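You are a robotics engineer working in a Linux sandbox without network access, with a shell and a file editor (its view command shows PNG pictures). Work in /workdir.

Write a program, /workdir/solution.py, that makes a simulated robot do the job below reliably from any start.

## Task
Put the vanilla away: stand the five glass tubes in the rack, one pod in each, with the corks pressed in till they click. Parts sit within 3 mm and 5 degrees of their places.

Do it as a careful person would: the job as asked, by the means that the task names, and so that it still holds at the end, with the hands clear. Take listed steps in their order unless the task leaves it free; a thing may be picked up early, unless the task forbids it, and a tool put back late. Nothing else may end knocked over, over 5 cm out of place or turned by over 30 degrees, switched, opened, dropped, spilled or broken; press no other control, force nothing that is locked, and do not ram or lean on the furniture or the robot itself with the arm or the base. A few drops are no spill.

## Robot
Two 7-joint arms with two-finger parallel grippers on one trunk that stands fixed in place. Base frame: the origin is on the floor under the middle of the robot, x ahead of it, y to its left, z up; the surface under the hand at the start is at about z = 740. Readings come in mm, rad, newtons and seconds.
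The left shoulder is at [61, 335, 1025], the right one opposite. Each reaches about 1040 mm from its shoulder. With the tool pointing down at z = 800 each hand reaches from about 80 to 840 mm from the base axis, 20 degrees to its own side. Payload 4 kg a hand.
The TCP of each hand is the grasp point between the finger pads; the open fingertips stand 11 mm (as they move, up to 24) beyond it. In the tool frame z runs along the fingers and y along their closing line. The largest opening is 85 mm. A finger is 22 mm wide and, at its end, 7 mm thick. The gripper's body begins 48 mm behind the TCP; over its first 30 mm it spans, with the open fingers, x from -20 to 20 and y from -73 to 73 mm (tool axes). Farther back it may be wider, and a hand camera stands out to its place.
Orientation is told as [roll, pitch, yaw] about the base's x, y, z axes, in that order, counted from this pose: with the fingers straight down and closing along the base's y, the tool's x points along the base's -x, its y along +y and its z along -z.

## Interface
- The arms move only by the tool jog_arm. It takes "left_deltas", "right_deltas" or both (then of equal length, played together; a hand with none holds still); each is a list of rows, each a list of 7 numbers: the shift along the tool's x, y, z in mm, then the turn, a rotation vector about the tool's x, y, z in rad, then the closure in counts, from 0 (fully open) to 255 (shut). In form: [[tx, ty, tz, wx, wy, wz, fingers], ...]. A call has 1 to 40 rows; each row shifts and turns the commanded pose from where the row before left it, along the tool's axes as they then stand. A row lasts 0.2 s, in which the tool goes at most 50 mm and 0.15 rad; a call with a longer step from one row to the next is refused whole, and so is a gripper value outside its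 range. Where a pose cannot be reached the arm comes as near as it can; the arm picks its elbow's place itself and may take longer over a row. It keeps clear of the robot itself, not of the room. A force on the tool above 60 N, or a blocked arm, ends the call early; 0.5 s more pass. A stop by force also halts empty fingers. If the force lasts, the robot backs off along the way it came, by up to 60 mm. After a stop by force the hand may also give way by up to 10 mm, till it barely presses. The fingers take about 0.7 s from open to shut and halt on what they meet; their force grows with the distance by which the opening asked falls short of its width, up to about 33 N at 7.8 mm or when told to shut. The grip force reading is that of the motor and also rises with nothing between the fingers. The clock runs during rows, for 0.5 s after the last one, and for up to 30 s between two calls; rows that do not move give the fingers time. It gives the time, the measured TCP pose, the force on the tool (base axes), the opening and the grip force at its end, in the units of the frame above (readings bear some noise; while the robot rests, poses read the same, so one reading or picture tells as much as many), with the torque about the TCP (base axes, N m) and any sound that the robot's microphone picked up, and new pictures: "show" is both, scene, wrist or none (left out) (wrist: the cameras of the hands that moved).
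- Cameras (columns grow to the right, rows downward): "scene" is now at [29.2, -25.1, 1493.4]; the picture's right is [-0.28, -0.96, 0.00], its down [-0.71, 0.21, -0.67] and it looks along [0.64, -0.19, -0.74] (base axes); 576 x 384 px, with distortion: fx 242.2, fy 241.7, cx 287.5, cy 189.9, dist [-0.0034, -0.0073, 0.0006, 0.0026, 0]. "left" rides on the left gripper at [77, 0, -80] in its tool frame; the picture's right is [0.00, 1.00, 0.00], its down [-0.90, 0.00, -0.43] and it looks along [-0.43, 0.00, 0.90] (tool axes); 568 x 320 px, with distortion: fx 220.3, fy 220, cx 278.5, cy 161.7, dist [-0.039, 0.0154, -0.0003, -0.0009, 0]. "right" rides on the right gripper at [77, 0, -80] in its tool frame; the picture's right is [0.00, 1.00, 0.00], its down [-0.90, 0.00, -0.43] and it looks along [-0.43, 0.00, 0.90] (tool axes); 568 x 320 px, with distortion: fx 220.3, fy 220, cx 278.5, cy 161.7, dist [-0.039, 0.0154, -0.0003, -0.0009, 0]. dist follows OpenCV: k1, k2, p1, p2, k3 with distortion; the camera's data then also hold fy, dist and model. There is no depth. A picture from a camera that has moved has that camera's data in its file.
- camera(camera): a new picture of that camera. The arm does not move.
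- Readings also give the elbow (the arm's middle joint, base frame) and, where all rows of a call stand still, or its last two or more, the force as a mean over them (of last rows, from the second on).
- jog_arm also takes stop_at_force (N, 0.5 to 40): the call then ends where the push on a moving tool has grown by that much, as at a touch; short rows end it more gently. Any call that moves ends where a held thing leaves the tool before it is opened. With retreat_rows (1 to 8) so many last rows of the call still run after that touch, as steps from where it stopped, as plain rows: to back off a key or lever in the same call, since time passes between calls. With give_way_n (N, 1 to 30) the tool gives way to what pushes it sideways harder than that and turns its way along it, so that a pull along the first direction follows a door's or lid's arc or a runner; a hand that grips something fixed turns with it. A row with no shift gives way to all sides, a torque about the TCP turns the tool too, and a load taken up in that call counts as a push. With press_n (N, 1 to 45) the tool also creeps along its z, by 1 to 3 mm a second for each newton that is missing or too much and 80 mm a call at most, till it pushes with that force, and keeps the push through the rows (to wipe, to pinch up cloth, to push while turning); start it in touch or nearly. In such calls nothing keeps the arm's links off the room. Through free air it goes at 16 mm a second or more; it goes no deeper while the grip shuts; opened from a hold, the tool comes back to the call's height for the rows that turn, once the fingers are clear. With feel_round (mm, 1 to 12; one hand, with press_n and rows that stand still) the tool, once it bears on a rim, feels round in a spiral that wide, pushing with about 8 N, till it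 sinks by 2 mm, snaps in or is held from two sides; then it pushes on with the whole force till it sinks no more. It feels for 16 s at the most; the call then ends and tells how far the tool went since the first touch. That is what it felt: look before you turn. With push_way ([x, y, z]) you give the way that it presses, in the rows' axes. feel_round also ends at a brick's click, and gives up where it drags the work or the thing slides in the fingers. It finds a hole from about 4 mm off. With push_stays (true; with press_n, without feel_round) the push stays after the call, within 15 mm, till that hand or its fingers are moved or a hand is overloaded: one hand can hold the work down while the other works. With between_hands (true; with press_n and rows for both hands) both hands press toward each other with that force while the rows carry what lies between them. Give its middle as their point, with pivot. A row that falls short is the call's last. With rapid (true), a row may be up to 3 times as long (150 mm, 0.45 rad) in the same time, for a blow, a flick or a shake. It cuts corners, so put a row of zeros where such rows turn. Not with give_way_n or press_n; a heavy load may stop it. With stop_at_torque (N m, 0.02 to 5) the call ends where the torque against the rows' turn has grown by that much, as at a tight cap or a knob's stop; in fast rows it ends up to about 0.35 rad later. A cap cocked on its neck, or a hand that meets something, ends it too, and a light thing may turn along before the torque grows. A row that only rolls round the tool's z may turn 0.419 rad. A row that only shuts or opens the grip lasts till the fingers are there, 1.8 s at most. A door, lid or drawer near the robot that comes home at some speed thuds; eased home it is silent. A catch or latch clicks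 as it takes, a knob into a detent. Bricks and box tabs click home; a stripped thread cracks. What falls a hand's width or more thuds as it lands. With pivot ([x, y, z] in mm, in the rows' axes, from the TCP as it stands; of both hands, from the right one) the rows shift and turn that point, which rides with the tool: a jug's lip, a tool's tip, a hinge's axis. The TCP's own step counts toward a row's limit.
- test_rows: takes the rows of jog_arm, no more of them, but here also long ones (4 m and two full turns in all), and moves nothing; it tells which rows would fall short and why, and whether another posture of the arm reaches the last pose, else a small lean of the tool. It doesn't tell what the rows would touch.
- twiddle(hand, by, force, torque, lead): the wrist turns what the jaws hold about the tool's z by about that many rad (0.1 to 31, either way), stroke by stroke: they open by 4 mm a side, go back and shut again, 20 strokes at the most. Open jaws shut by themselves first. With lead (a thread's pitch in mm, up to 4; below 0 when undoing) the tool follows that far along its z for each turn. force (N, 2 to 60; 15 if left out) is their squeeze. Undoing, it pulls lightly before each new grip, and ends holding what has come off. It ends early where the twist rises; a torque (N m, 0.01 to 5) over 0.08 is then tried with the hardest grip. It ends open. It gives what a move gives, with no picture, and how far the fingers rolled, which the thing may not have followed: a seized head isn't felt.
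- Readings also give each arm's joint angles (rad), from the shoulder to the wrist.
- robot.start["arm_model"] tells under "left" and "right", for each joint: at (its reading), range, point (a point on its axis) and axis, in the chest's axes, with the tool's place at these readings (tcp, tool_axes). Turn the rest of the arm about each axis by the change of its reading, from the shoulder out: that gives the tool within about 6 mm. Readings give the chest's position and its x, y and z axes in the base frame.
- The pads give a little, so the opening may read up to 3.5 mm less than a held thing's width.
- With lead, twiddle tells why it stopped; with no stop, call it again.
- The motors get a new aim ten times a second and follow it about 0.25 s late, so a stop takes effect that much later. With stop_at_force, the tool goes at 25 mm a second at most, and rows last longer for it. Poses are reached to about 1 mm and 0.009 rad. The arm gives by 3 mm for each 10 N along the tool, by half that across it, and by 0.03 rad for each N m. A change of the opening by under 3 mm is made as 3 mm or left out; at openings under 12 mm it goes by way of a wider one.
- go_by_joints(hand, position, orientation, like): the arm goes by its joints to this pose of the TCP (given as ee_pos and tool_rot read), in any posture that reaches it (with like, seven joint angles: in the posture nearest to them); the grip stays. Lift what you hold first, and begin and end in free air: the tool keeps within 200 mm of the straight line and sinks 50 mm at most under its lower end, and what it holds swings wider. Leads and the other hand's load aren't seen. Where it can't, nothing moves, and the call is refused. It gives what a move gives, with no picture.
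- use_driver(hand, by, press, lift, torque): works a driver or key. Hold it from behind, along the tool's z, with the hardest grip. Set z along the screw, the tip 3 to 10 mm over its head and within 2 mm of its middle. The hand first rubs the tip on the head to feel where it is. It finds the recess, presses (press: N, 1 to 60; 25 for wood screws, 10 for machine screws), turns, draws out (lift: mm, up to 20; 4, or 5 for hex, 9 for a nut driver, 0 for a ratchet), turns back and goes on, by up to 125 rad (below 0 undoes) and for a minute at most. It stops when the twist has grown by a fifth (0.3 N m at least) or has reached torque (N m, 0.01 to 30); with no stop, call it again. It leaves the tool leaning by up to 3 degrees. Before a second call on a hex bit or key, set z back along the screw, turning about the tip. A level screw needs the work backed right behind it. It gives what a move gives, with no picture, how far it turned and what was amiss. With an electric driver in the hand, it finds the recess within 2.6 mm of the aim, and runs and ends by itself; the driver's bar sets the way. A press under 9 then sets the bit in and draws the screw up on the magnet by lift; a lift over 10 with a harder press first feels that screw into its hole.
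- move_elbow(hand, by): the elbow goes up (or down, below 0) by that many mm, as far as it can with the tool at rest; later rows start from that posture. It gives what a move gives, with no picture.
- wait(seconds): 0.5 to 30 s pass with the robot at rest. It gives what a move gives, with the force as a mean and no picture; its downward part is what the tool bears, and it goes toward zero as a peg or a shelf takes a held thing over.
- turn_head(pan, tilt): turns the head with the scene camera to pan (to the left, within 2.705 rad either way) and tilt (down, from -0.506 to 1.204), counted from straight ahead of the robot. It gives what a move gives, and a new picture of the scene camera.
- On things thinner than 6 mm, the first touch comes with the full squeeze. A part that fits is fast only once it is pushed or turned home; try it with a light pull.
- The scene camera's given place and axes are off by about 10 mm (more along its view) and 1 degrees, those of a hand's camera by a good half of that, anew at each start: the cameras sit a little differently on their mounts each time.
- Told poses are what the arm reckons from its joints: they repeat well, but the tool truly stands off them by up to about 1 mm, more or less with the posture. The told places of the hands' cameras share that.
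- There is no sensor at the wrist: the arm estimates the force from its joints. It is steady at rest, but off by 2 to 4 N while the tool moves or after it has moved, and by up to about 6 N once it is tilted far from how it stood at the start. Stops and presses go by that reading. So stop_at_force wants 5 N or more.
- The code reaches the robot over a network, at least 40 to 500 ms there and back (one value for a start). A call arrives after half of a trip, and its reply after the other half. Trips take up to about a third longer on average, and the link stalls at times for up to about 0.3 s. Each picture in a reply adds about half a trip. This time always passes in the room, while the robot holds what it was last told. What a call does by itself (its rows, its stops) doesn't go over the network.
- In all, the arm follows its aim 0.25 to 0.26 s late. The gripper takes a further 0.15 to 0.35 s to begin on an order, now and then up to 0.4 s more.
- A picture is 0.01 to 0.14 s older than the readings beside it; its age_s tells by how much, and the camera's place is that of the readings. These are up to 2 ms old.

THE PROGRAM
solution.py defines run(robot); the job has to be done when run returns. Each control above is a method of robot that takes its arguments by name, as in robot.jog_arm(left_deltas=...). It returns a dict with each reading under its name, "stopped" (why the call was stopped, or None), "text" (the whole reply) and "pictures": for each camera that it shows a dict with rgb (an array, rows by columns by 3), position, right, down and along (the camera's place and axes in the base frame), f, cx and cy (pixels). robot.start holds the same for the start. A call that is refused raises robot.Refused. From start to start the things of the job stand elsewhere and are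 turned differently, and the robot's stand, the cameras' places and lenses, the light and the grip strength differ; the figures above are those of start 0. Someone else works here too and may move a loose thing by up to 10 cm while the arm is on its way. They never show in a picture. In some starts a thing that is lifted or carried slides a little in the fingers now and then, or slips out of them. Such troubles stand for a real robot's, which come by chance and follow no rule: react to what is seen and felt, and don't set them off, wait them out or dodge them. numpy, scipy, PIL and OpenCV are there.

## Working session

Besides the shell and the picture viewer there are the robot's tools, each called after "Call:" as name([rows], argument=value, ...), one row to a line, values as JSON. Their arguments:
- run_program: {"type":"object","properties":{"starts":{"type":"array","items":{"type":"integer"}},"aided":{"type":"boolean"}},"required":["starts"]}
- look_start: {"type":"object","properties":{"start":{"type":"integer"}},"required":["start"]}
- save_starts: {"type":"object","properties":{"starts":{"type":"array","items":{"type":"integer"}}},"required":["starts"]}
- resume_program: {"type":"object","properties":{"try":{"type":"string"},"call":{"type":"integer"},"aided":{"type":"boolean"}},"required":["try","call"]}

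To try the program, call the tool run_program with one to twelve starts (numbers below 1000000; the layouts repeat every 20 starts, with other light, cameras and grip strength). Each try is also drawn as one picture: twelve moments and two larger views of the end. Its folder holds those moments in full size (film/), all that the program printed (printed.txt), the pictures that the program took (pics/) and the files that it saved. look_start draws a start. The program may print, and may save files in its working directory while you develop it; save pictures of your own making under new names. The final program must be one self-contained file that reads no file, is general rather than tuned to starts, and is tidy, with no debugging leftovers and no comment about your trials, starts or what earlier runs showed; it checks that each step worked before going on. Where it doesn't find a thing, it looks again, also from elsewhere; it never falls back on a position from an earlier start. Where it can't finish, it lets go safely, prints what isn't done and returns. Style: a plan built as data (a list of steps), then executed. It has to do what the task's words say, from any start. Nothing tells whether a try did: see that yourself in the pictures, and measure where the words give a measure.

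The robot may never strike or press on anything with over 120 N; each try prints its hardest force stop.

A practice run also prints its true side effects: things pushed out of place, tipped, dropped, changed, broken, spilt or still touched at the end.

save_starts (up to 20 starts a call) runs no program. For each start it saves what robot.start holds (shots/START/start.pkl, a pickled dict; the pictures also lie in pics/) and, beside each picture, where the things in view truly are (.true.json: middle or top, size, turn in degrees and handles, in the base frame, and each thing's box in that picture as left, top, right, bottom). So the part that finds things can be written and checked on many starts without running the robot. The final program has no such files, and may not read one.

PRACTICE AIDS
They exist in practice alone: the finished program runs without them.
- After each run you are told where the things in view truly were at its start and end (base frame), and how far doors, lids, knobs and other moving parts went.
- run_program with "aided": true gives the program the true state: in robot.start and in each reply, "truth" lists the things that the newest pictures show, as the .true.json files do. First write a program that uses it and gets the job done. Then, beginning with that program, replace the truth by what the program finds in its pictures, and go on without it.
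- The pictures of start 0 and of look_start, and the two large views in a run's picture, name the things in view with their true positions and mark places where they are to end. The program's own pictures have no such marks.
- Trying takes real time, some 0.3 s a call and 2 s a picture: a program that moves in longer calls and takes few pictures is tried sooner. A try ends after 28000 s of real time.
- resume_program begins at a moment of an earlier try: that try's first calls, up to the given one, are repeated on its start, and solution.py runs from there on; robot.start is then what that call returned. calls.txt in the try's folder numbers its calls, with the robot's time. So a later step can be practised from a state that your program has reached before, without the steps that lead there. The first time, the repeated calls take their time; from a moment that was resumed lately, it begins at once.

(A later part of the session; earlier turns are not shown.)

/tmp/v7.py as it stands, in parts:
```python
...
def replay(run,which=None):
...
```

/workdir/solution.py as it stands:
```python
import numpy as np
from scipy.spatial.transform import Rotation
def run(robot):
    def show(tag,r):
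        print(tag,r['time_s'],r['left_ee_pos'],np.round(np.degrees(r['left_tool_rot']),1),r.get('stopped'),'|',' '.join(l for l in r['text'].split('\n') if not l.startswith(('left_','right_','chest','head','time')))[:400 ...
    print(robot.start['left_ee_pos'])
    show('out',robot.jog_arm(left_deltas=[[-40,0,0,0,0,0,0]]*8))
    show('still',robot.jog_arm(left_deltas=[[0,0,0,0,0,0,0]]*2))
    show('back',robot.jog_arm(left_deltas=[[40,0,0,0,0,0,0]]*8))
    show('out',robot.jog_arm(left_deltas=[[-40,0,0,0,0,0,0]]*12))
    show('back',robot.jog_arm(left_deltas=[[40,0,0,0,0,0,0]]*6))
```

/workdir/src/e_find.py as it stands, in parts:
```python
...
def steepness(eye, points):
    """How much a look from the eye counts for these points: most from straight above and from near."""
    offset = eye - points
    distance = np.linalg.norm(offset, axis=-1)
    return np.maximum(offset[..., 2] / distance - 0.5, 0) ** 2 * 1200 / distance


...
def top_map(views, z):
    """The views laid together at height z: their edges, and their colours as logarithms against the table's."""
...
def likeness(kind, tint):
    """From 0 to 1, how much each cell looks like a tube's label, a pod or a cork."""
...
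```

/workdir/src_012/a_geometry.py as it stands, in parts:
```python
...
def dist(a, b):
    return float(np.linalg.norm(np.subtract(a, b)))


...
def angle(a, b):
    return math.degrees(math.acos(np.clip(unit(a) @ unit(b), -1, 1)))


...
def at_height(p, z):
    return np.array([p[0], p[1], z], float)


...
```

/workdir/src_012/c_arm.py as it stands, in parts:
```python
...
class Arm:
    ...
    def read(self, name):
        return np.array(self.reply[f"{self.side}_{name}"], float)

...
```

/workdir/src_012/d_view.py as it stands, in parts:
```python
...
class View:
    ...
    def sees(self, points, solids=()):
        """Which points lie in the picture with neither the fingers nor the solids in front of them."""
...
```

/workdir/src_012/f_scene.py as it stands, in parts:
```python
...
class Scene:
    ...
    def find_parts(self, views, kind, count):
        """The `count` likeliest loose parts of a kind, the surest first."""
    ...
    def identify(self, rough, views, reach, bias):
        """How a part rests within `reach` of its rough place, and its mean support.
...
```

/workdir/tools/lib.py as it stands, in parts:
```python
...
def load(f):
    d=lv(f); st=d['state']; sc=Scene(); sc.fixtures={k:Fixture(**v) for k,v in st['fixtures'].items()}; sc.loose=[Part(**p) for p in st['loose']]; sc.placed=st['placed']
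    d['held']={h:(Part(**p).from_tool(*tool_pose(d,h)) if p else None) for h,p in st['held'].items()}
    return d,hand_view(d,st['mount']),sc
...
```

```bash
cd /workdir && cat /tmp/v14.py; cat tools/dry.py; cat runs/013_start57/printed.txt | cut -c1-330 | head -30; sed -n 1,40p runs/013_start57/solution.py
```

```text
exec(open('/workdir/tools/lib.py').read())
import re
out=[]
for run in sorted(glob.glob('/workdir/runs/01[12]_*')):
    last={}; F=rfiles(os.path.basename(run)); N=[int(f.split('/')[-1][1:5]) for f in F]
    for l in open(run+'/log.txt'):
        m=re.match(r'\s+(\d+) ([\d.]+) (\w+) (\w) (\w*) \d+ (\[.*?\]) w ([\d.]+) F \[.*?\] (\[.*?\])',l)
        if not m: continue
        side={'l':'left','r':'right'}[m[4]]; q=np.array(eval(m[8])); p=np.array(eval(m[6]))
        if m[3]=='go_':
            n=int(m[1]); i=min(np.searchsorted(N,n),len(N)-1); st=pickle.load(open(F[i],'rb'))['state']
            sc=Scene(); sc.fixtures={k:Fixture(**v) for k,v in st['fixtures'].items()}; sc.loose=[Part(**x) for x in st['loose']]; sc.placed=st['placed']
            q0,p0,t0=last[side]; P=[arm_frames(side,q0+(q-q0)*t)[:2] for t in np.linspace(0,1,21)]
            c=clearances(P,hand_cloud(round(float(m[7]))),sc.obstacles())
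            out.append((c.min(),c[0],c[-1],max(dist(a,p) for a,_ in P),min(a[2] for a,_ in P)-p[2],dist(p0,p),np.abs(q-q0).max(),float(m[2])-t0,run[-7:],n,m[5]))
        last[side]=(q,p,float(m[2]))
out.sort(); print(len(out))
for o in out[:16]: print('min %.0f ends %.0f %.0f wander %.0f dip %.0f from %.0f dq %.1f dt %.1f'%o[:8],*o[8:])
print(np.percentile([o[3] for o in out],[50,90,100]), sum(o[5]>12 for o in out))
# kinematic dry run of the job with the vision replaced by the truth
import sys,os,warnings; warnings.simplefilter('ignore')
exec(open('/workdir/tools/lib.py').read())
import fake
def main(n):
    F=fake.Fake(n); d=dict(truth=F.T)
    def parts(): 
        out=[]
        for P in true_parts(d):
            Q=tp(P)
            if Q.kind=='cork' and Q.axis[2]>.99: Q=Part.resting('cork',Q.centre)
            out.append(Q)
        return out
    rack=true_rack(d); P0=parts()
    def mid(kind):
        Q=[P for P in P0 if P.kind==kind]; return at_height(np.mean([P.centre for P in Q],0),TABLE),Q[0].az
    c,a=mid('pod'); fx=dict(rack=rack,table=Fixture('table',np.array([min(450,min(P.centre[0] for P in P0)-15)+350,0,TABLE]),0),tray=Fixture('tray',*mid('tube')),board=Fixture('board',c-heading(a)*41,a),card=Fixture('card',rack.centre+X*215,0))
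    Arm.look=lambda s: 1
    Scene.guesses=lambda s,v,k:[rack]
    globals()['calibrate']=lambda l,r:(np.zeros(6),rack,.5)
    def ts(s,v,h): s.fixtures.update(fx); s.loose=[P for P in parts() if P.centre[2]<790]
    Scene.take_stock=ts
    Scene.look_again=lambda s,p,v:p
    Scene.check=Scene.follow_rack=lambda s,*a:None
    Scene.in_hand=lambda s,h,*a:h
    Scene.shows=lambda *a:True
    class V: 
        side='left'
        def remount(s,m): pass
    Arm.look=lambda s: V()
    fd=FD; lg=[]
    def feel(s,drop,step=8):
        if drop==23: s.heard='snap'; fd(s,15); return 8
        if s.held:
            r=fd(s,drop-4); q=s.read('joint angles'); lg.append(f"{s.held.kind[0]}{s.side[0]} t{upright_tilt(s.held):.0f} sw{-OUTWARD[s.side]*(azimuth(s.aim[1][:,2])-rack.normal):.0f} q6={q[5]:.1f}"); return r
        r=fd(s,drop); lg.append(f"[{azimuth(s.aim[1][:,0]):.0f},{angle(s.aim[1][:,2],-UP):.0f},{s.read('joint angles')[5]:.1f}]"); return r
    Arm.feel_down=feel
    gj=F.go_by_joints; cnt=[0]
    def g(**k): cnt[0]+=1; return gj(**k)
    F.go_by_joints=g
    ja=F.jog_arm
    def j(**k):
        h='left' if 'left_deltas' in k else 'right'
        if k[h+'_deltas'][-1][6]==255 and h not in F.held and F.cmd[h][0][2]>850: k[h+'_deltas'][-1][6]=254
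        return ja(**k)
    F.jog_arm=j
    t=time.time(); run(F); print(n,'sim %.0f'%F.t,'cpu %.0f'%(time.time()-t),'joints',cnt[0],' '.join(lg))
FD=Arm.feel_down
for n in map(int,sys.argv[1:]): main(n)
start 171.2 [541.8, -139.0, 927.8] [-155.5    89.38  -17.93] [-0.7, -3.2, 1.2] [0.33, 0.11, 0.49] 23.6 stopped in row 4 (left hand): the force on the tool changed by as much as was asked; the commanded pose now lies on the row's line, as far along as th
press 173.8 [541.6, -139.1, 907.6] [-154.18   89.38  -16.73] [-0.8, -3.8, 0.4] [0.26, 0.12, 0.6] 23.6 
press 176.4 [541.2, -139.2, 881.8] [-153.21   89.5   -15.7 ] [0.5, -6.0, 1.2] [0.32, 0.22, 0.68] 23.6 
press 178.9 [541.5, -139.0, 863.0] [-153.78   89.44  -16.21] [0.8, -3.4, 4.8] [0.38, 0.23, 0.4] 23.6 
still 179.9 [541.6, -139.1, 863.0] [-155.21   89.38  -17.59] [0.9, -3.5, 4.8] [0.38, 0.21, 0.42] 23.6 
up 180.9 [541.6, -139.1, 863.1] [-155.5    89.38  -17.93] [1.7, -4.3, 2.5] [0.32, 0.14, 0.43] 23.6 
import numpy as np
from scipy.spatial.transform import Rotation
np.set_printoptions(suppress=True,precision=2)
MODE = "press"
def run(robot):
    s=robot.start; R=Rotation.from_euler('xyz',s['left_tool_rot']).as_matrix()@np.diag([-1.,1,-1]); down=R.T@[0,0,-1.]
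    def show(tag,r):
        print(tag,r['time_s'],r['left_ee_pos'],np.degrees(r['left_tool_rot']),r['left_wrist_force'],r['left_ft_torque'],r['left_width'],(r.get('stopped') or '')[:150]); return r
    def rows(v,n): return [[*(R.T@np.array(v,float)).tolist(),0,0,0,255]]*n
    show('start',s)
    if MODE=='press':
        for i in range(3): show('press',robot.jog_arm(left_deltas=rows([0,0,0],10),press_n=9,push_way=down.tolist()))
    if MODE=='give':
        for i in range(3): show('give',robot.jog_arm(left_deltas=rows([0,0,-1.5],6),give_way_n=2,stop_at_force=15))
    if MODE=='small':
        r=show('round',robot.jog_arm(left_deltas=rows([0,0,0],2),press_n=9,feel_round=1.5,push_way=down.tolist())); print(r['text'][-900:])
    show('still',robot.jog_arm(left_deltas=rows([0,0,0],2)))
    show('up',robot.jog_arm(left_deltas=rows([0,0,1],2)))
```

```bash
cd /workdir && grep -h "HEARD" runs/01[12]_*/log.txt | awk '{print $5, $NF}' | sort | uniq -c; grep -h -B3 "HEARD snap" runs/012_start4[2-5]/log.txt | cut -c1-120 | head -40; grep -h "^FEEL insert" runs/01[12]_*/log.txt | awk '{print $3, int($7)}' | sort -k1,1 -k2,2n | uniq -c | tr '\n' ';'; grep -h "^FEEL press" runs/01[12]_*/log.txt | awk '{print int($6)}' | sort -n | uniq -c | tr '\n' ';'
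```

```text
      1 insert thud
    117 press snap
  426 655.4 jog r press 1 [609.7, -47.2, 960.2] w 0.0 F [0.5, -0.8, 14.2] [0.11, 0.58, -0.5, 1.53, 0.32, 0.65, -0.01]  
  427 656.2 jog r press 1 [609.6, -47.1, 960.0] w 0.0 F [0.8, -0.5, 17.0] [0.11, 0.58, -0.5, 1.54, 0.32, 0.64, -0.01]  
  428 657.0 jog r press 1 [610.0, -46.8, 959.9] w 0.0 F [0.3, -0.7, 19.8] [0.11, 0.58, -0.5, 1.54, 0.32, 0.64, -0.01]  
  429 657.7 jog r press 1 [610.5, -46.6, 959.0] w 0.0 F [-1.2, -1.8, 22.6] [0.11, 0.58, -0.5, 1.54, 0.32, 0.64, -0.02]  
--
  462 703.1 jog r press 1 [614.4, -0.4, 960.2] w 0.0 F [0.3, -1.8, 12.0] [-0.04, 0.82, -1.06, 1.42, 0.93, 0.91, -0.48]  
  463 703.9 jog r press 1 [614.6, -0.1, 960.0] w 0.0 F [0.2, -1.6, 14.6] [-0.04, 0.82, -1.05, 1.42, 0.93, 0.91, -0.48]  
  464 704.6 jog r press 1 [614.6, 0.4, 959.8] w 0.0 F [1.3, -1.8, 17.9] [-0.04, 0.82, -1.05, 1.42, 0.93, 0.9, -0.48]  
  465 705.4 jog r press 1 [614.5, -0.3, 958.8] w 0.0 F [2.1, -0.9, 19.4] [-0.04, 0.82, -1.05, 1.43, 0.94, 0.9, -0.48]  H
--
  501 751.4 jog l press 1 [619.7, 46.2, 959.7] w 0.0 F [-4.0, 1.4, 12.1] [-0.18, 0.81, -1.05, 1.44, 0.74, 0.86, -0.04]  
  502 752.2 jog l press 1 [620.2, 45.3, 959.7] w 0.0 F [-4.0, 1.9, 14.6] [-0.18, 0.81, -1.05, 1.44, 0.74, 0.85, -0.04]  
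  503 752.9 jog l press 1 [620.5, 45.3, 959.5] w 0.0 F [-3.7, 2.2, 18.3] [-0.18, 0.81, -1.04, 1.44, 0.74, 0.84, -0.04]  
  504 753.7 jog l press 1 [620.6, 45.4, 958.7] w 0.0 F [-4.5, 2.7, 20.6] [-0.18, 0.81, -1.04, 1.45, 0.74, 0.84, -0.04]  
--
  538 801.8 jog l press 1 [625.5, 92.8, 959.9] w 0.0 F [-2.7, 2.6, 10.1] [-0.3, 0.81, -1.08, 1.47, 0.7, 0.85, 0.06]  
  539 802.6 jog l press 1 [626.0, 92.5, 959.7] w 0.0 F [-3.6, 2.5, 12.2] [-0.3, 0.81, -1.08, 1.47, 0.7, 0.84, 0.06]  
  540 803.3 jog l press 1 [625.9, 92.4, 959.6] w 0.0 F [-3.5, 2.5, 15.2] [-0.3, 0.8, -1.08, 1.48, 0.7, 0.84, 0.06]  
  541 804.1 jog l press 1 [625.6, 92.0, 958.6] w 0.0 F [-3.8, 1.5, 17.7] [-0.3, 0.8, -1.08, 1.48, 0.7, 0.83, 0.06]  HEAR
--
  579 848.4 jog l press 1 [631.3, 140.4, 959.8] w 0.0 F [-4.2, 2.9, 11.6] [-0.4, 0.79, -1.06, 1.48, 0.62, 0.85, 0.2]  
  580 849.2 jog l press 1 [631.2, 140.0, 959.5] w 0.0 F [-3.6, 2.8, 14.2] [-0.4, 0.79, -1.06, 1.49, 0.62, 0.84, 0.19]  
  581 849.9 jog l press 1 [631.4, 139.9, 959.2] w 0.0 F [-4.0, 3.0, 18.3] [-0.4, 0.79, -1.06, 1.49, 0.62, 0.83, 0.19]  
  582 850.7 jog l press 1 [631.2, 140.1, 958.6] w 0.0 F [-7.5, 3.9, 21.0] [-0.4, 0.79, -1.06, 1.49, 0.62, 0.83, 0.2]  HE
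--
  421 813.0 jog r press 1 [587.4, -139.1, 960.4] w 0.0 F [2.2, 2.9, 14.1] [-0.5, 0.85, -1.37, 1.69, 1.03, 0.92, -0.38]  
  422 814.2 jog r press 1 [587.2, -138.5, 960.0] w 0.0 F [2.4, 3.4, 16.8] [-0.5, 0.85, -1.36, 1.69, 1.03, 0.91, -0.39]  
  423 815.3 jog r press 1 [587.6, -138.4, 959.5] w 0.0 F [2.9, 3.4, 19.1] [-0.5, 0.85, -1.36, 1.69, 1.03, 0.92, -0.39]  
  424 816.4 jog r press 1 [588.2, -137.8, 958.9] w 0.0 F [2.5, 2.2, 22.3] [-0.5, 0.85, -1.36, 1.69, 1.03, 0.91, -0.39]  
--
  459 877.5 jog r press 1 [591.2, -91.1, 960.1] w 0.0 F [0.5, 0.8, 13.2] [-0.35, 0.8, -1.23, 1.63, 0.96, 0.87, -0.41]  
  460 878.6 jog r press 1 [591.5, -91.2, 960.0] w 0.0 F [0.0, 0.7, 15.9] [-0.35, 0.8, -1.23, 1.63, 0.96, 0.86, -0.41]  
  461 879.7 jog r press 1 [591.4, -90.4, 959.9] w 0.0 F [0.9, 0.3, 18.0] [-0.35, 0.8, -1.23, 1.64, 0.97, 0.86, -0.41]  
  462 880.8 jog r press 1 [591.8, -90.8, 958.7] w 0.0 F [0.1, -1.0, 20.4] [-0.35, 0.8, -1.23, 1.64, 0.97, 0.85, -0.42]  
--
  575 1103.3 jog r press 1 [594.9, -43.5, 959.9] w 0.0 F [0.2, 1.4, 14.5] [0.1, 0.56, -0.51, 1.57, 0.26, 0.63, 0.06]  
  576 1104.4 jog r press 1 [595.0, -43.2, 959.9] w 0.0 F [0.0, 1.4, 16.4] [0.1, 0.56, -0.5, 1.57, 0.26, 0.63, 0.06]  
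  577 1105.5 jog r press 1 [595.8, -42.8, 959.5] w 0.0 F [-0.1, 1.5, 19.2] [0.1, 0.56, -0.5, 1.58, 0.26, 0.62, 0.06]  
  578 1106.5 jog r press 1 [595.7, -43.1, 958.8] w 0.0 F [-1.9, 0.0, 21.6] [0.1, 0.56, -0.5, 1.58, 0.26, 0.62, 0.06]  HE
--
     16 cork 2;     69 cork 3;     27 cork 4;      1 cork 5;      1 cork 7;      1 cork 8;      1 cork 9;      1 cork 13;     27 pod 0;     30 pod 1;     40 pod 2;     18 pod 3;      3 pod 4;      3 pod 5;      1 pod 6;      1 pod 7;      2 tube 4;     24 tube 5;     64 tube 6;     12 tube 7;      5 tube 70;      8 tube 71;      3 tube 72;      1 tube 73;      1 tube 74;      5 7;     73 8;     38 9;      1 10;
```

```bash
cd /workdir && grep -n -B14 -A3 "TROUBLE" runs/012_start59/log.txt | cut -c1-190; echo; awk '/^  (59[0-9]|60[0-9]) /{f=1} f{print} /^  606 /{exit}' runs/012_start57/log.txt | cut -c1-190
```

```text
777-FIT check cork 0.15 [371.9 499.7 753.1] tilt 67 err [-176.1  545.7 -166.4] 67.0deg foot [-163.7  545.8 -158.2] (tilt 0)
778-  532 852.9 jog l take 1 [364.2, 500.2, 840.1] w 39.1 F [-0.9, -1.2, -0.5] [-1.12, 0.59, -0.85, 2.1, 0.66, 0.75, -0.16]  
779-  533 853.8 jog l take 1 [364.3, 500.3, 839.9] w 39.1 F [-0.8, -1.1, -0.5] [-1.12, 0.59, -0.85, 2.1, 0.66, 0.75, -0.16]  
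780-  534 PIC take left
781-FIT look_again cork 0.19 [369.8 500.8 753.1] tilt 67 err [-178.2  546.8 -166.4] 67.0deg foot [-165.8  546.8 -158.2] (tilt 0)
782-FIT check cork 0.15 [371.5 500.7 753.1] tilt 67 err [-176.5  546.7 -166.4] 67.0deg foot [-164.1  546.7 -158.2] (tilt 0)
783-  535 856.5 jog l closeon 4 [364.1, 500.2, 797.7] w 39.1 F [-1.0, 0.5, -0.1] [-1.03, 0.66, -0.73, 2.14, 0.78, 0.63, -0.25]  
784-  536 858.3 jog l closeon 4 [364.0, 500.5, 769.8] w 39.1 F [0.5, -1.0, -1.2] [-0.99, 0.72, -0.67, 2.16, 0.88, 0.56, -0.34]  
785-FEEL closeon  drop 28.0 left 0.1
786-  537 859.4 jog l closeon 2 [364.0, 500.6, 769.9] w 39.1 F [0.4, -0.9, -1.2] [-0.98, 0.72, -0.66, 2.16, 0.88, 0.56, -0.34]  
787-  538 860.4 jog l closeon 1 [363.9, 500.5, 769.8] w 39.1 F [0.5, -0.9, -1.2] [-0.98, 0.72, -0.66, 2.16, 0.88, 0.56, -0.34]  
788-  539 PIC closeon left
789-FIT check cork 0.09 [368.8 499.8 753.1] tilt 67 err [-179.2  545.8 -166.4] 67.0deg foot [-166.8  545.8 -158.1] (tilt 0)
790-  540 862.1 jog l closeon 2 [364.3, 500.9, 820.5] w 39.1 F [-0.5, -0.2, -0.2] [-1.09, 0.62, -0.81, 2.12, 0.72, 0.7, -0.2]  
791:TROUBLE Lost the cork has been moved
792-  541 867.5 jog l witness 23 [457.9, 120.8, 972.9] w 10.4 F [0.0, 1.0, 0.4] [-0.66, 0.42, -1.41, 2.28, 1.53, 0.44, 0.18]  
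793-  542 868.5 jog l witness 1 [458.6, 121.2, 972.7] w 10.4 F [-0.3, 1.0, 0.4] [-0.66, 0.42, -1.4, 2.28, 1.54, 0.44, 0.18]  
794-  543 PIC witness left
--
845-FIT find_parts cork 0.18 [ 365.  -617.   753.2] tilt 67 
846-FIT find_parts cork 0.07 [ 544.6 -248.   752.8] tilt 67 
847-FIT find_parts cork 0.09 [513.7  55.1 753.2] tilt 90 
848-STOCK rack [552.6 -94.  740. ] 5.0
849-STOCK table [699.1 -88.9 740. ] -0.0
850-STOCK tray [550.3 205.  740. ] -3.8
851-STOCK board [ 557.7 -394.6  740. ] 0.0
852-STOCK card [ 790.2 -104.   740. ] 10.1
853-STOCK cork [ 365.  -617.   753.2] 0
854-  586 961.0 jog r take 13 [500.1, -620.0, 868.1] w 38.9 F [-0.1, -0.6, 1.6] [-1.19, 1.23, -1.52, 1.44, 1.22, 1.57, 1.27]  
855-  587 964.0 go_ r take 0 [499.8, -620.4, 868.8] w 38.9 F [0.8, -0.4, 0.5] [-0.98, 0.8, -0.71, 1.46, 0.56, 1.09, 1.66]  
856-  588 964.9 jog r take 1 [499.7, -620.5, 868.7] w 38.9 F [0.8, -0.3, 0.9] [-0.98, 0.8, -0.71, 1.46, 0.56, 1.09, 1.66]  
857-  589 PIC take right
858-FIT look_again cork 0.11 [ 374.6 -608.4  753.1] tilt 67 err [-313.4 -357.4    0.1] 120.8deg foot [-309.4 -380.5   -0.4] (tilt 69)
859:TROUBLE Lost the cork is not where it was seen
860-  590 970.9 jog l witness 21 [530.7, 146.4, 979.8] w 9.3 F [0.0, 2.4, 0.0] [-0.76, 1.26, -1.88, 1.93, 1.32, 1.05, 1.33]  
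861-  591 975.9 go_ l witness 0 [530.6, 147.0, 979.8] w 9.3 F [0.9, 0.5, 0.0] [-0.72, 0.56, -1.07, 1.94, -0.11, 0.43, 2.55]  
862-  592 976.9 jog l witness 1 [530.8, 146.9, 971.9] w 9.3 F [0.9, 2.0, -0.5] [-0.71, 0.57, -1.06, 1.95, -0.1, 0.4, 2.56]  

  590 902.7 jog r closeon 1 [728.1, -415.2, 765.7] w 38.8 F [-0.7, -0.6, -0.9] [-0.64, 1.11, -0.73, 1.8, -0.6, -0.51, 1.17]  
  591 PIC closeon right
FIT check cork 0.32 [ 737.6 -414.9  753.7] tilt 180 err [-0.4  0.1  0.2] 0.0deg foot [-0.4  0.1  0.2] (tilt 180)
  592 904.0 jog r closeon 1 [728.1, -415.2, 765.6] w 26.9 F [-0.8, -0.5, -0.8] [-0.64, 1.11, -0.73, 1.8, -0.6, -0.51, 1.17]  
  593 905.0 jog r closeon 2 [727.6, -415.1, 816.1] w 26.9 F [1.1, -0.8, -0.7] [-0.63, 0.97, -0.7, 1.81, -0.74, -0.41, 1.22]  
  594 911.2 jog r setdown 21 [487.6, -231.4, 839.6] w 26.9 F [0.8, -1.1, -0.1] [-0.82, 0.9, -1.21, 2.23, -1.57, -0.46, -0.69]  
  595 912.4 jog r setdown 3 [488.0, -231.1, 803.6] w 26.9 F [-1.7, -0.7, 0.8] [-0.77, 0.98, -1.13, 2.26, -1.32, -0.48, -0.88]  
  596 914.4 jog r setdown 7 [488.3, -230.3, 779.0] w 26.9 F [-2.6, -0.5, 6.2] [-0.76, 1.08, -1.13, 2.27, -1.16, -0.55, -0.98]  
FEEL setdown cork drop 28.0 left 3.4
  597 915.9 jog r setdown 1 [488.2, -230.4, 779.1] w 60.0 F [-1.8, -1.2, -0.3] [-0.76, 1.08, -1.12, 2.27, -1.16, -0.54, -0.98]  
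  598 917.1 jog r setdown 3 [488.7, -230.7, 846.1] w 60.0 F [0.5, -0.8, -0.7] [-0.81, 0.85, -1.19, 2.22, -1.66, -0.43, -0.63]  
TROUBLE Setback the cork had to be set down to be taken anew
  599 925.9 jog r witness 40 [468.6, -226.3, 969.5] w 10.0 F [-0.2, 1.0, -1.5] [-1.18, 0.49, -1.43, 2.3, 0.62, 0.17, 1.43]  
  600 926.7 jog r witness 1 [468.1, -226.5, 970.9] w 10.0 F [0.5, -0.3, -1.2] [-1.16, 0.41, -1.42, 2.3, 0.65, 0.16, 1.45]  
  601 927.5 jog r witness 1 [468.0, -226.4, 970.9] w 10.0 F [0.5, -0.4, -1.2] [-1.17, 0.42, -1.42, 2.3, 0.65, 0.16, 1.45]  
  602 PIC witness right
FIT shows cork 0.03 [ 545.5 -103.7  920.7] tilt 0 err [ 2.5 46.3  1.2] 0.0deg foot [ 2.5 46.3  1.2] (tilt 0)
  603 931.4 jog r take 13 [611.3, -333.3, 842.7] w 38.8 F [-0.1, 0.0, -0.6] [-0.36, 0.99, -0.6, 1.12, 0.31, 1.33, 0.64]  
  604 932.1 jog r take 1 [611.1, -333.1, 843.0] w 38.8 F [-0.3, 0.1, -0.5] [-0.36, 0.99, -0.6, 1.12, 0.31, 1.33, 0.64]  
  605 PIC take right
FIT look_again cork 0.14 [ 484.3 -228.3  763.4] tilt 67 err [ 5.3 -3.3  0.4] 128.9deg foot [-11.9 -20.6   0.8] (tilt 65)
TROUBLE Lost the cork is not where it was seen
  606 937.2 jog r witness 20 [540.6, -246.6, 971.9] w 10.0 F [-0.9, -1.0, 0.8] [-1.04, 0.92, -1.45, 1.84, 0.52, 0.71, 2.26]  
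```

```bash
cd /workdir && for r in 011_start31 011_start33 011_start39 012_start44 012_start59 012_start57 011_start37; do echo == $r; cat runs/$r/printed.txt | cut -c1-150; done; grep -n -E "find_parts cork|STOCK cork|TROUBLE|STEP .*cork" runs/012_start59/log.txt | cut -c1-120; cat /tmp/v7.py
```

```text
== 011_start31
   heard thud at call 253 put a pod in tube 5 insert
All five tubes are filled and corked.
calls 578 time 910.6 cpu 97
== 011_start33
All five tubes are filled and corked.
calls 579 time 908.5 cpu 99
== 011_start39
   [call 71] stand a tube in hole 1: the left arm does not reach its pose
All five tubes are filled and corked.
calls 612 time 959.3 cpu 104
== 012_start44
All five tubes are filled and corked.
calls 587 time 836.9 cpu 105
== 012_start59
   [call 540] set a cork in tube 5: the cork has been moved
   [call 589] set a cork in tube 5: the cork is not where it was seen
All five tubes are filled and corked.
calls 674 time 1135.5 cpu 155
== 012_start57
   [call 104] stand a tube in hole 2: the left arm does not reach its pose
   [call 114] stand a tube in hole 2: the left arm does not reach its pose
   [call 124] stand a tube in hole 2: the left arm does not reach its pose
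   [call 134] stand a tube in hole 2: the left arm does not reach its pose
   [call 218] stand a tube in hole 3: the left arm does not reach its pose
   [call 232] stand a tube in hole 3: the left arm does not reach its pose
   [call 248] stand a tube in hole 3: the left arm does not reach its pose
   [call 262] stand a tube in hole 3: the left arm does not reach its pose
   [call 598] set a cork in tube 2: the cork had to be set down to be taken anew
   [call 605] set a cork in tube 2: the cork is not where it was seen
All five tubes are filled and corked.
calls 791 time 1189.4 cpu 225
== 011_start37
   [call 433] set a cork in tube 2: the cork had to be set down to be taken anew
   [call 488] set a cork in tube 2: the cork is seen differently at each look
All five tubes are filled and corked.
calls 622 time 930.0 cpu 102
96:FIT find_parts cork 0.26 [ 536.5 -545.4  753.5] tilt 0 
97:FIT find_parts cork 0.31 [ 431.7 -243.9  753.5] tilt 0 
98:FIT find_parts cork 0.34 [642.7 -44.  753.8] tilt 0 
99:FIT find_parts cork 0.30 [ 665.  -158.5  753.8] tilt 0 
100:FIT find_parts cork 0.18 [366.2 499.1 753.5] tilt 180 
101:FIT find_parts cork 0.07 [ 524.8 -248.6  753.9] tilt 90 
102:FIT find_parts cork 0.26 [ 688.2 -250.1  752.7] tilt 67 
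103:FIT find_parts cork 0.11 [ 365.3 -653.3  753.9] tilt 180 
104:FIT find_parts cork 0.08 [652.2 323.5 763.6] tilt 0 
120:STOCK cork [642.7 -44.  753.8] 0
121:STOCK cork [ 431.7 -243.9  753.5] 0
122:STOCK cork [ 536.5 -545.4  753.5] 0
123:STOCK cork [ 665.  -158.5  753.8] 0
124:STOCK cork [366.2 499.1 753.5] 0
572:STEP set a cork in tube 1 cpu 89
612:STEP press the cork of tube 1 till it clicks cpu 92
625:STEP set a cork in tube 2 cpu 92
659:STEP press the cork of tube 2 till it clicks cpu 95
671:STEP set a cork in tube 3 cpu 95
705:STEP press the cork of tube 3 till it clicks cpu 97
717:STEP set a cork in tube 4 cpu 97
755:STEP press the cork of tube 4 till it clicks cpu 100
767:STEP set a cork in tube 5 cpu 100
791:TROUBLE Lost the cork has been moved
843:FIT find_parts cork 0.09 [365.7 502.7 753.1] tilt 180 
844:FIT find_parts cork 0.09 [ 688.2 -253.3  752.7] tilt 180 
845:FIT find_parts cork 0.18 [ 365.  -617.   753.2] tilt 67 
846:FIT find_parts cork 0.07 [ 544.6 -248.   752.8] tilt 67 
847:FIT find_parts cork 0.09 [513.7  55.1 753.2] tilt 90 
853:STOCK cork [ 365.  -617.   753.2] 0
859:TROUBLE Lost the cork is not where it was seen
910:FIT find_parts cork 0.25 [ 688.7 -250.1  753.2] tilt 67 
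911:FIT find_parts cork 0.08 [369.5 485.8 753.5] tilt 0 
912:FIT find_parts cork 0.09 [ 535.2 -250.4  753.2] tilt 67 
913:FIT find_parts cork 0.12 [ 365.1 -636.8  753.4] tilt 180 
914:FIT find_parts cork 0.07 [519.5  52.6 753. ] tilt 67 
920:STOCK cork [ 688.7 -250.1  753.2] 0
958:STEP press the cork of tube 5 till it clicks cpu 155
# replays the surveys of a run offline and lists the cork candidates
exec(open('/workdir/tools/lib.py').read())
def surveys(run):
    F=rfiles(run); out=[]; cur=[]
    for f in F:
        if '_survey_' in f or '_calibrate_' in f: cur.append(f)
        elif cur: out.append((cur[-20:],f)); cur=[]
    return out
def replay(run,which=None):
  for i,(F,nxt) in enumerate(surveys(run)):
    if which is not None and i not in which: continue
    dn,_,sc=load(nxt); m={}
    for f in rfiles(run,'*_witness_*')[:40]:
        d=pickle.load(open(f,'rb')); m.setdefault(d['cam'],d['state']['mount'])
    D=[lv(f) for f in F]; V=[hand_view(d,m[d['cam']]) for d in D]
    T={tuple(P[1]):P for d in D for P in true_parts(d,'cork') if P[1][2]<800}
    yield i,V,sc,list(T.values())
if __name__=='__main__':
  for run in sys.argv[1:]:
    for i,V,sc,T in replay(run,(0,1,2)):
        log=[]; pr=proposals
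        def proposals(*a):
            r=pr(*a); log.extend(m for m,_ in r); return r
        idn=sc.identify; sup=[]
        def ident(*a,**k):
            r=idn(*a,**k); sup.append(r); return r
        sc.identify=ident; sc.find_parts(V,'cork',len(T)); proposals=pr
        print(run,i,len(T),' '.join(('*' if min(dist(P.centre[:2],t[1][:2]) for t in T)<10 else '')+'%.0f/%.0f@%.0f'%(m*100,s*100,angle(P.axis,UP)) for m,(P,s) in zip(log,sup)))
        if i==0:
            sc.fixtures.pop('card'); r=best_fit(sc.guesses(V,'card'),V,[],grid((X,3,1.5),(Y,3,1.5)),FLAT_SPREAD); print('   card',r[0].centre,r[0].normal,r[1])
```

```bash
cd /workdir && cat > /tmp/v20.py <<'EOF'
exec(open('/tmp/v7.py').read().split("if __name__")[0])
rows=[]
for i,V,sc,T in replay('012_start59'):
    e,t=top_map(V,756); rgb=np.clip(np.exp(t)*170,0,255).astype(np.uint8); L=(likeness('cork',t)*255).astype(np.uint8)
    im=np.hstack([rgb[:,:260],np.dstack([L]*3)[:,:260]]); 
    for P in T:
        c=((P[1][:2]-MAP_CORNER)/2).astype(int); cv2.circle(im,(int(c[0])+260,int(c[1])),14,(0,255,0),1)
    rows.append(im)
cv2.imwrite('/tmp/o.png',np.hstack(rows)[...,::-1])
EOF
python /tmp/v20.py; python /tmp/v7.py 012_start59 011_start39 012_start44 011_start31 011_start33
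```

```text
012_start59 0 5 *38/26@0 *37/31@0 *37/34@0 *26/30@0 25/18@180 15/7@90 *14/26@67 13/11@180 12/8@0
   card [ 790.71 -107.14  740.  ] 10.055934724975677 0.6324827427827139
012_start59 1 1 22/9@180 *20/9@180 16/18@67 14/7@67 14/9@90
012_start59 2 1 *15/25@67 15/8@0 14/9@67 14/12@180 13/7@67
011_start39 0 5 *39/41@0 *36/25@0 *33/31@0 *30/28@0 23/3@0 *15/12@180 15/10@90 12/2@180 12/4@0
   card [ 791.89 -109.02  740.  ] 9.788032291111918 0.5902281647209098
012_start44 0 5 *61/62@0 *39/32@0 *35/30@0 *32/26@0 *24/34@67 16/9@0 14/7@180 12/10@90 11/6@90
   card [839.18  76.98 740.  ] 3.07339380499541 0.6822272614012277
011_start31 0 5 *42/37@0 *40/43@0 *30/28@0 *19/26@67 14/8@0 13/7@67 *12/23@0 11/4@90 10/12@180
   card [790.81  54.91 740.  ] -6.080180540913621 0.6618236327363557
011_start33 0 5 *62/61@0 *35/29@0 *31/31@0 *29/35@0 23/13@67 *17/21@67 14/10@67 11/7@0 11/7@90
   card [858.49 -15.   740.  ] 0.22314658633423318 0.6444977798878365
```

View /tmp/o.png

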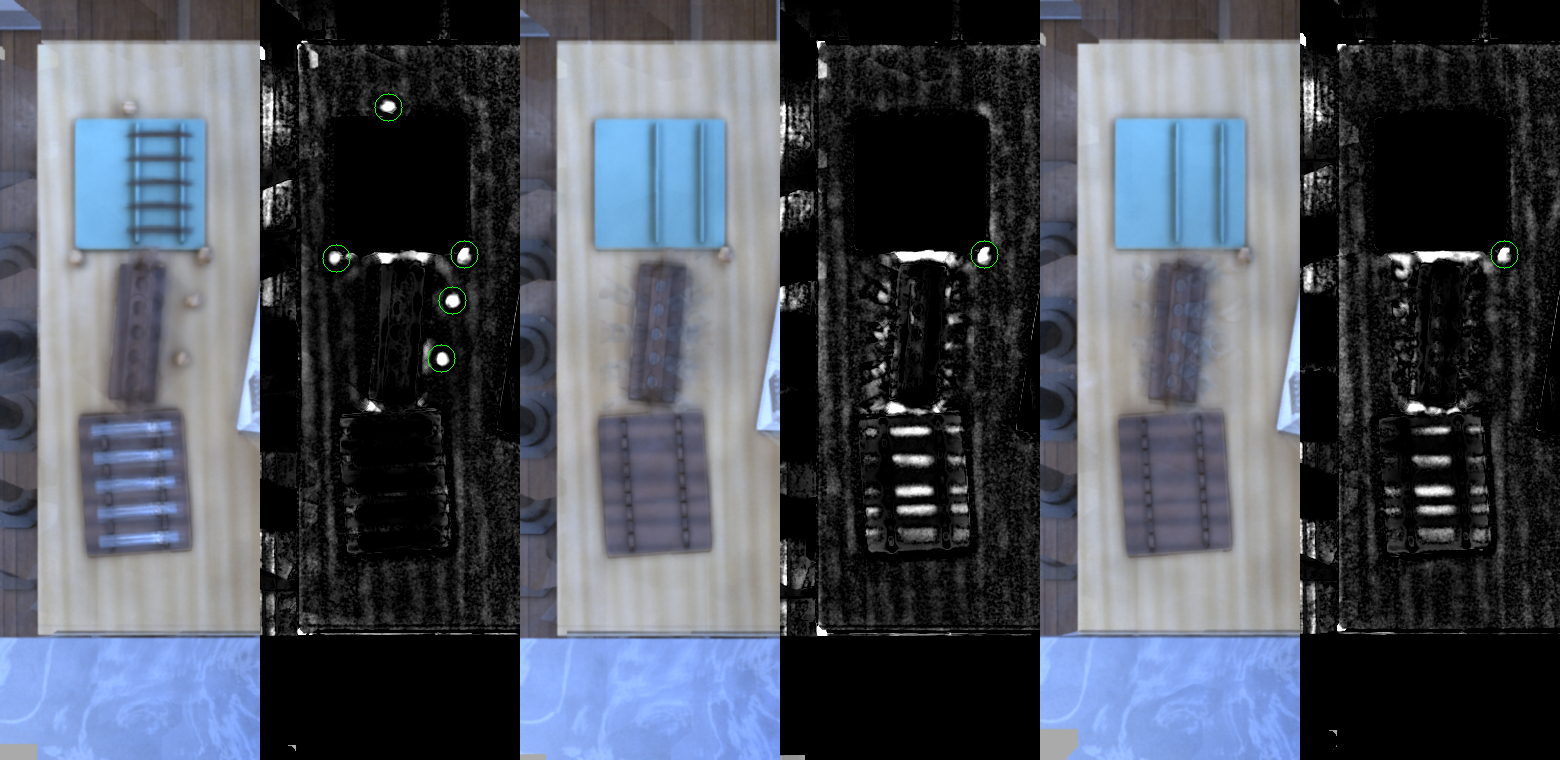

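```bash
cd /workdir && cat > /tmp/v21.py <<'EOF'
exec(open('/tmp/v7.py').read().split("if __name__")[0])
out=[]
for run in sys.argv[2:]:
    for i,V,sc,T in replay(run):
        if not T or 'table' not in sc.fixtures: continue
        log=[]; pr=proposals
        def proposals(*a):
            r=pr(*a); log.extend(r); return r
        sc.identify=lambda r,*a:(r,0.1)
        sc.find_parts(V,'cork',len(T)); proposals=pr; del sc.identify
        for m,rough in log:
            near = [view for view in V if view.sees(rough.centre[None], [sc.rack])[0]]
            near = sorted(near, key=lambda view: -steepness(view.eye, rough.centre))[:3]
            t=min(T,key=lambda t:dist(rough.centre[:2],t[1][:2])); real=dist(rough.centre[:2],t[1][:2])<14
            res={}
            for b in (math.inf,5,2.5):
                P,s=sc.identify(rough,near,8,b); res[b]=(s,angle(P.axis,t[2]),dist(P.centre,t[1]))
            out.append(dict(run=run,i=i,n=len(T),m=m,real=real,tilt=t[3]['tilt'],edge=-float(sc.fixtures['table'].gap(at_height(rough.centre,TABLE-50))),res=res,c=rough.centre))
pickle.dump(out,open(sys.argv[1],'wb'))
EOF
time (python /tmp/v21.py /tmp/a.pkl $(ls runs | grep 011_) & python /tmp/v21.py /tmp/b.pkl $(ls runs | grep 012_); wait)
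```

```text
real	4m48.470s
user	7m23.218s
sys	0m3.280s
```

```bash
cd /workdir && cat > /tmp/v22.py <<'EOF'
import pickle,numpy as np,math,itertools
O=pickle.load(open('/tmp/a.pkl','rb'))+pickle.load(open('/tmp/b.pkl','rb'))
R=[o for o in O if o['real']]; F=[o for o in O if not o['real']]
print(len(R),len(F)); print('real edge',sorted(round(o['edge']) for o in R)[:25]); print('false edge<25',sum(o['edge']<25 for o in F))
for b in (math.inf,5,2.5):
    print(b,'wrong class',[(o['run'][-2:],o['i'],o['tilt'],round(o['res'][b][1])) for o in R if o['res'][b][1]>30])
    for pen in (1,0.5,0.3):
        bad=[];marg=[]
        for k,g in itertools.groupby(O,key=lambda o:(o['run'],o['i'])):
            g=list(g); sc=lambda o:o['m']*o['res'][b][0]*(pen if o['edge']<25 else 1)
            r=sorted([sc(o) for o in g if o['real']],reverse=True)[:g[0]['n']]; f=max(sc(o) for o in g if not o['real'])
            marg.append((round(r[-1]/f,2) if len(r)==g[0]['n'] else 0,k[0][-2:],k[1]))
        print('   ',pen,sorted(marg)[:9])
print(sorted([(round(o['m']*o['res'][5][0],3),round(o['edge']),o['run'][-2:],o['c'][:2].round().tolist()) for o in F],reverse=True)[:14])
EOF
python /tmp/v22.py
```

```text
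151 136
real edge [14, 15, 15, 15, 16, 16, 17, 17, 17, 17, 17, 26, 27, 28, 30, 34, 35, 37, 37, 38, 42, 43, 43, 43, 45]
false edge<25 86
inf wrong class [('34', 0, 0, 180), ('39', 0, 69, 111), ('57', 3, 65, 65), ('59', 0, 69, 128), ('59', 1, 69, 111), ('59', 2, 69, 127)]
    1 [(0.61, '59', 1), (0.84, '59', 0), (1.15, '33', 0), (1.18, '57', 3), (1.22, '39', 0), (1.53, '43', 1), (1.88, '57', 1), (2.1, '31', 0), (2.22, '47', 0)]
    0.5 [(1.22, '39', 0), (1.22, '59', 1), (1.67, '59', 0), (1.88, '57', 1), (2.07, '57', 3), (2.13, '34', 1), (2.29, '33', 0), (2.44, '36', 0), (2.63, '57', 0)]
    0.3 [(1.22, '39', 0), (1.28, '34', 1), (1.34, '59', 1), (1.88, '57', 1), (2.07, '57', 3), (2.3, '34', 0), (2.35, '57', 0), (2.44, '36', 0), (2.53, '33', 0)]
5 wrong class [('36', 0, 0, 90), ('39', 0, 69, 129), ('56', 0, 0, 90), ('56', 1, 0, 90), ('57', 3, 65, 124), ('59', 0, 69, 128), ('59', 1, 69, 126), ('59', 2, 69, 127)]
    1 [(0.59, '59', 0), (0.96, '31', 0), (1.11, '59', 2), (1.15, '33', 0), (1.41, '39', 0), (1.43, '57', 3), (1.53, '43', 1), (1.55, '59', 1), (1.8, '43', 0)]
    0.5 [(1.11, '59', 2), (1.17, '59', 0), (1.21, '57', 1), (1.3, '33', 0), (1.38, '34', 1), (1.39, '31', 0), (1.77, '57', 2), (1.8, '57', 0), (1.81, '36', 0)]
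    0.3 [(0.73, '57', 1), (0.83, '34', 1), (1.06, '57', 2), (1.08, '57', 0), (1.11, '59', 2), (1.3, '33', 0), (1.39, '31', 0), (1.46, '34', 0), (1.47, '37', 0)]
2.5 wrong class [('36', 0, 0, 90), ('39', 0, 69, 129), ('56', 0, 0, 90), ('56', 1, 0, 90), ('57', 3, 65, 124), ('59', 0, 69, 128), ('59', 1, 69, 126), ('59', 2, 69, 127)]
    1 [(0.59, '59', 0), (0.96, '31', 0), (1.11, '59', 2), (1.15, '33', 0), (1.21, '59', 1), (1.36, '57', 3), (1.41, '39', 0), (1.53, '43', 1), (1.8, '43', 0)]
    0.5 [(1.11, '59', 2), (1.17, '59', 0), (1.21, '57', 1), (1.3, '33', 0), (1.38, '34', 1), (1.39, '31', 0), (1.77, '57', 2), (1.8, '57', 0), (1.81, '36', 0)]
    0.3 [(0.73, '57', 1), (0.83, '34', 1), (1.06, '57', 2), (1.08, '57', 0), (1.11, '59', 2), (1.3, '33', 0), (1.39, '31', 0), (1.46, '34', 0), (1.47, '37', 0)]
[(0.064, 10, '59', [368.0, 500.0]), (0.05, 16, '57', [366.0, -610.0]), (0.045, 15, '57', [364.0, -610.0]), (0.044, 18, '37', [368.0, -606.0]), (0.043, 14, '57', [374.0, 546.0]), (0.042, 16, '57', [366.0, -612.0]), (0.041, 14, '47', [364.0, 628.0]), (0.04, 13, '45', [462.0, -506.0]), (0.039, 50, '27', [418.0, -244.0]), (0.038, 17, '27', [366.0, -502.0]), (0.037, 17, '27', [366.0, -244.0]), (0.037, 9, '56', [458.0, 414.0]), (0.035, 50, '57', [700.0, -408.0]), (0.035, 11, '36', [460.0, 528.0])]
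```

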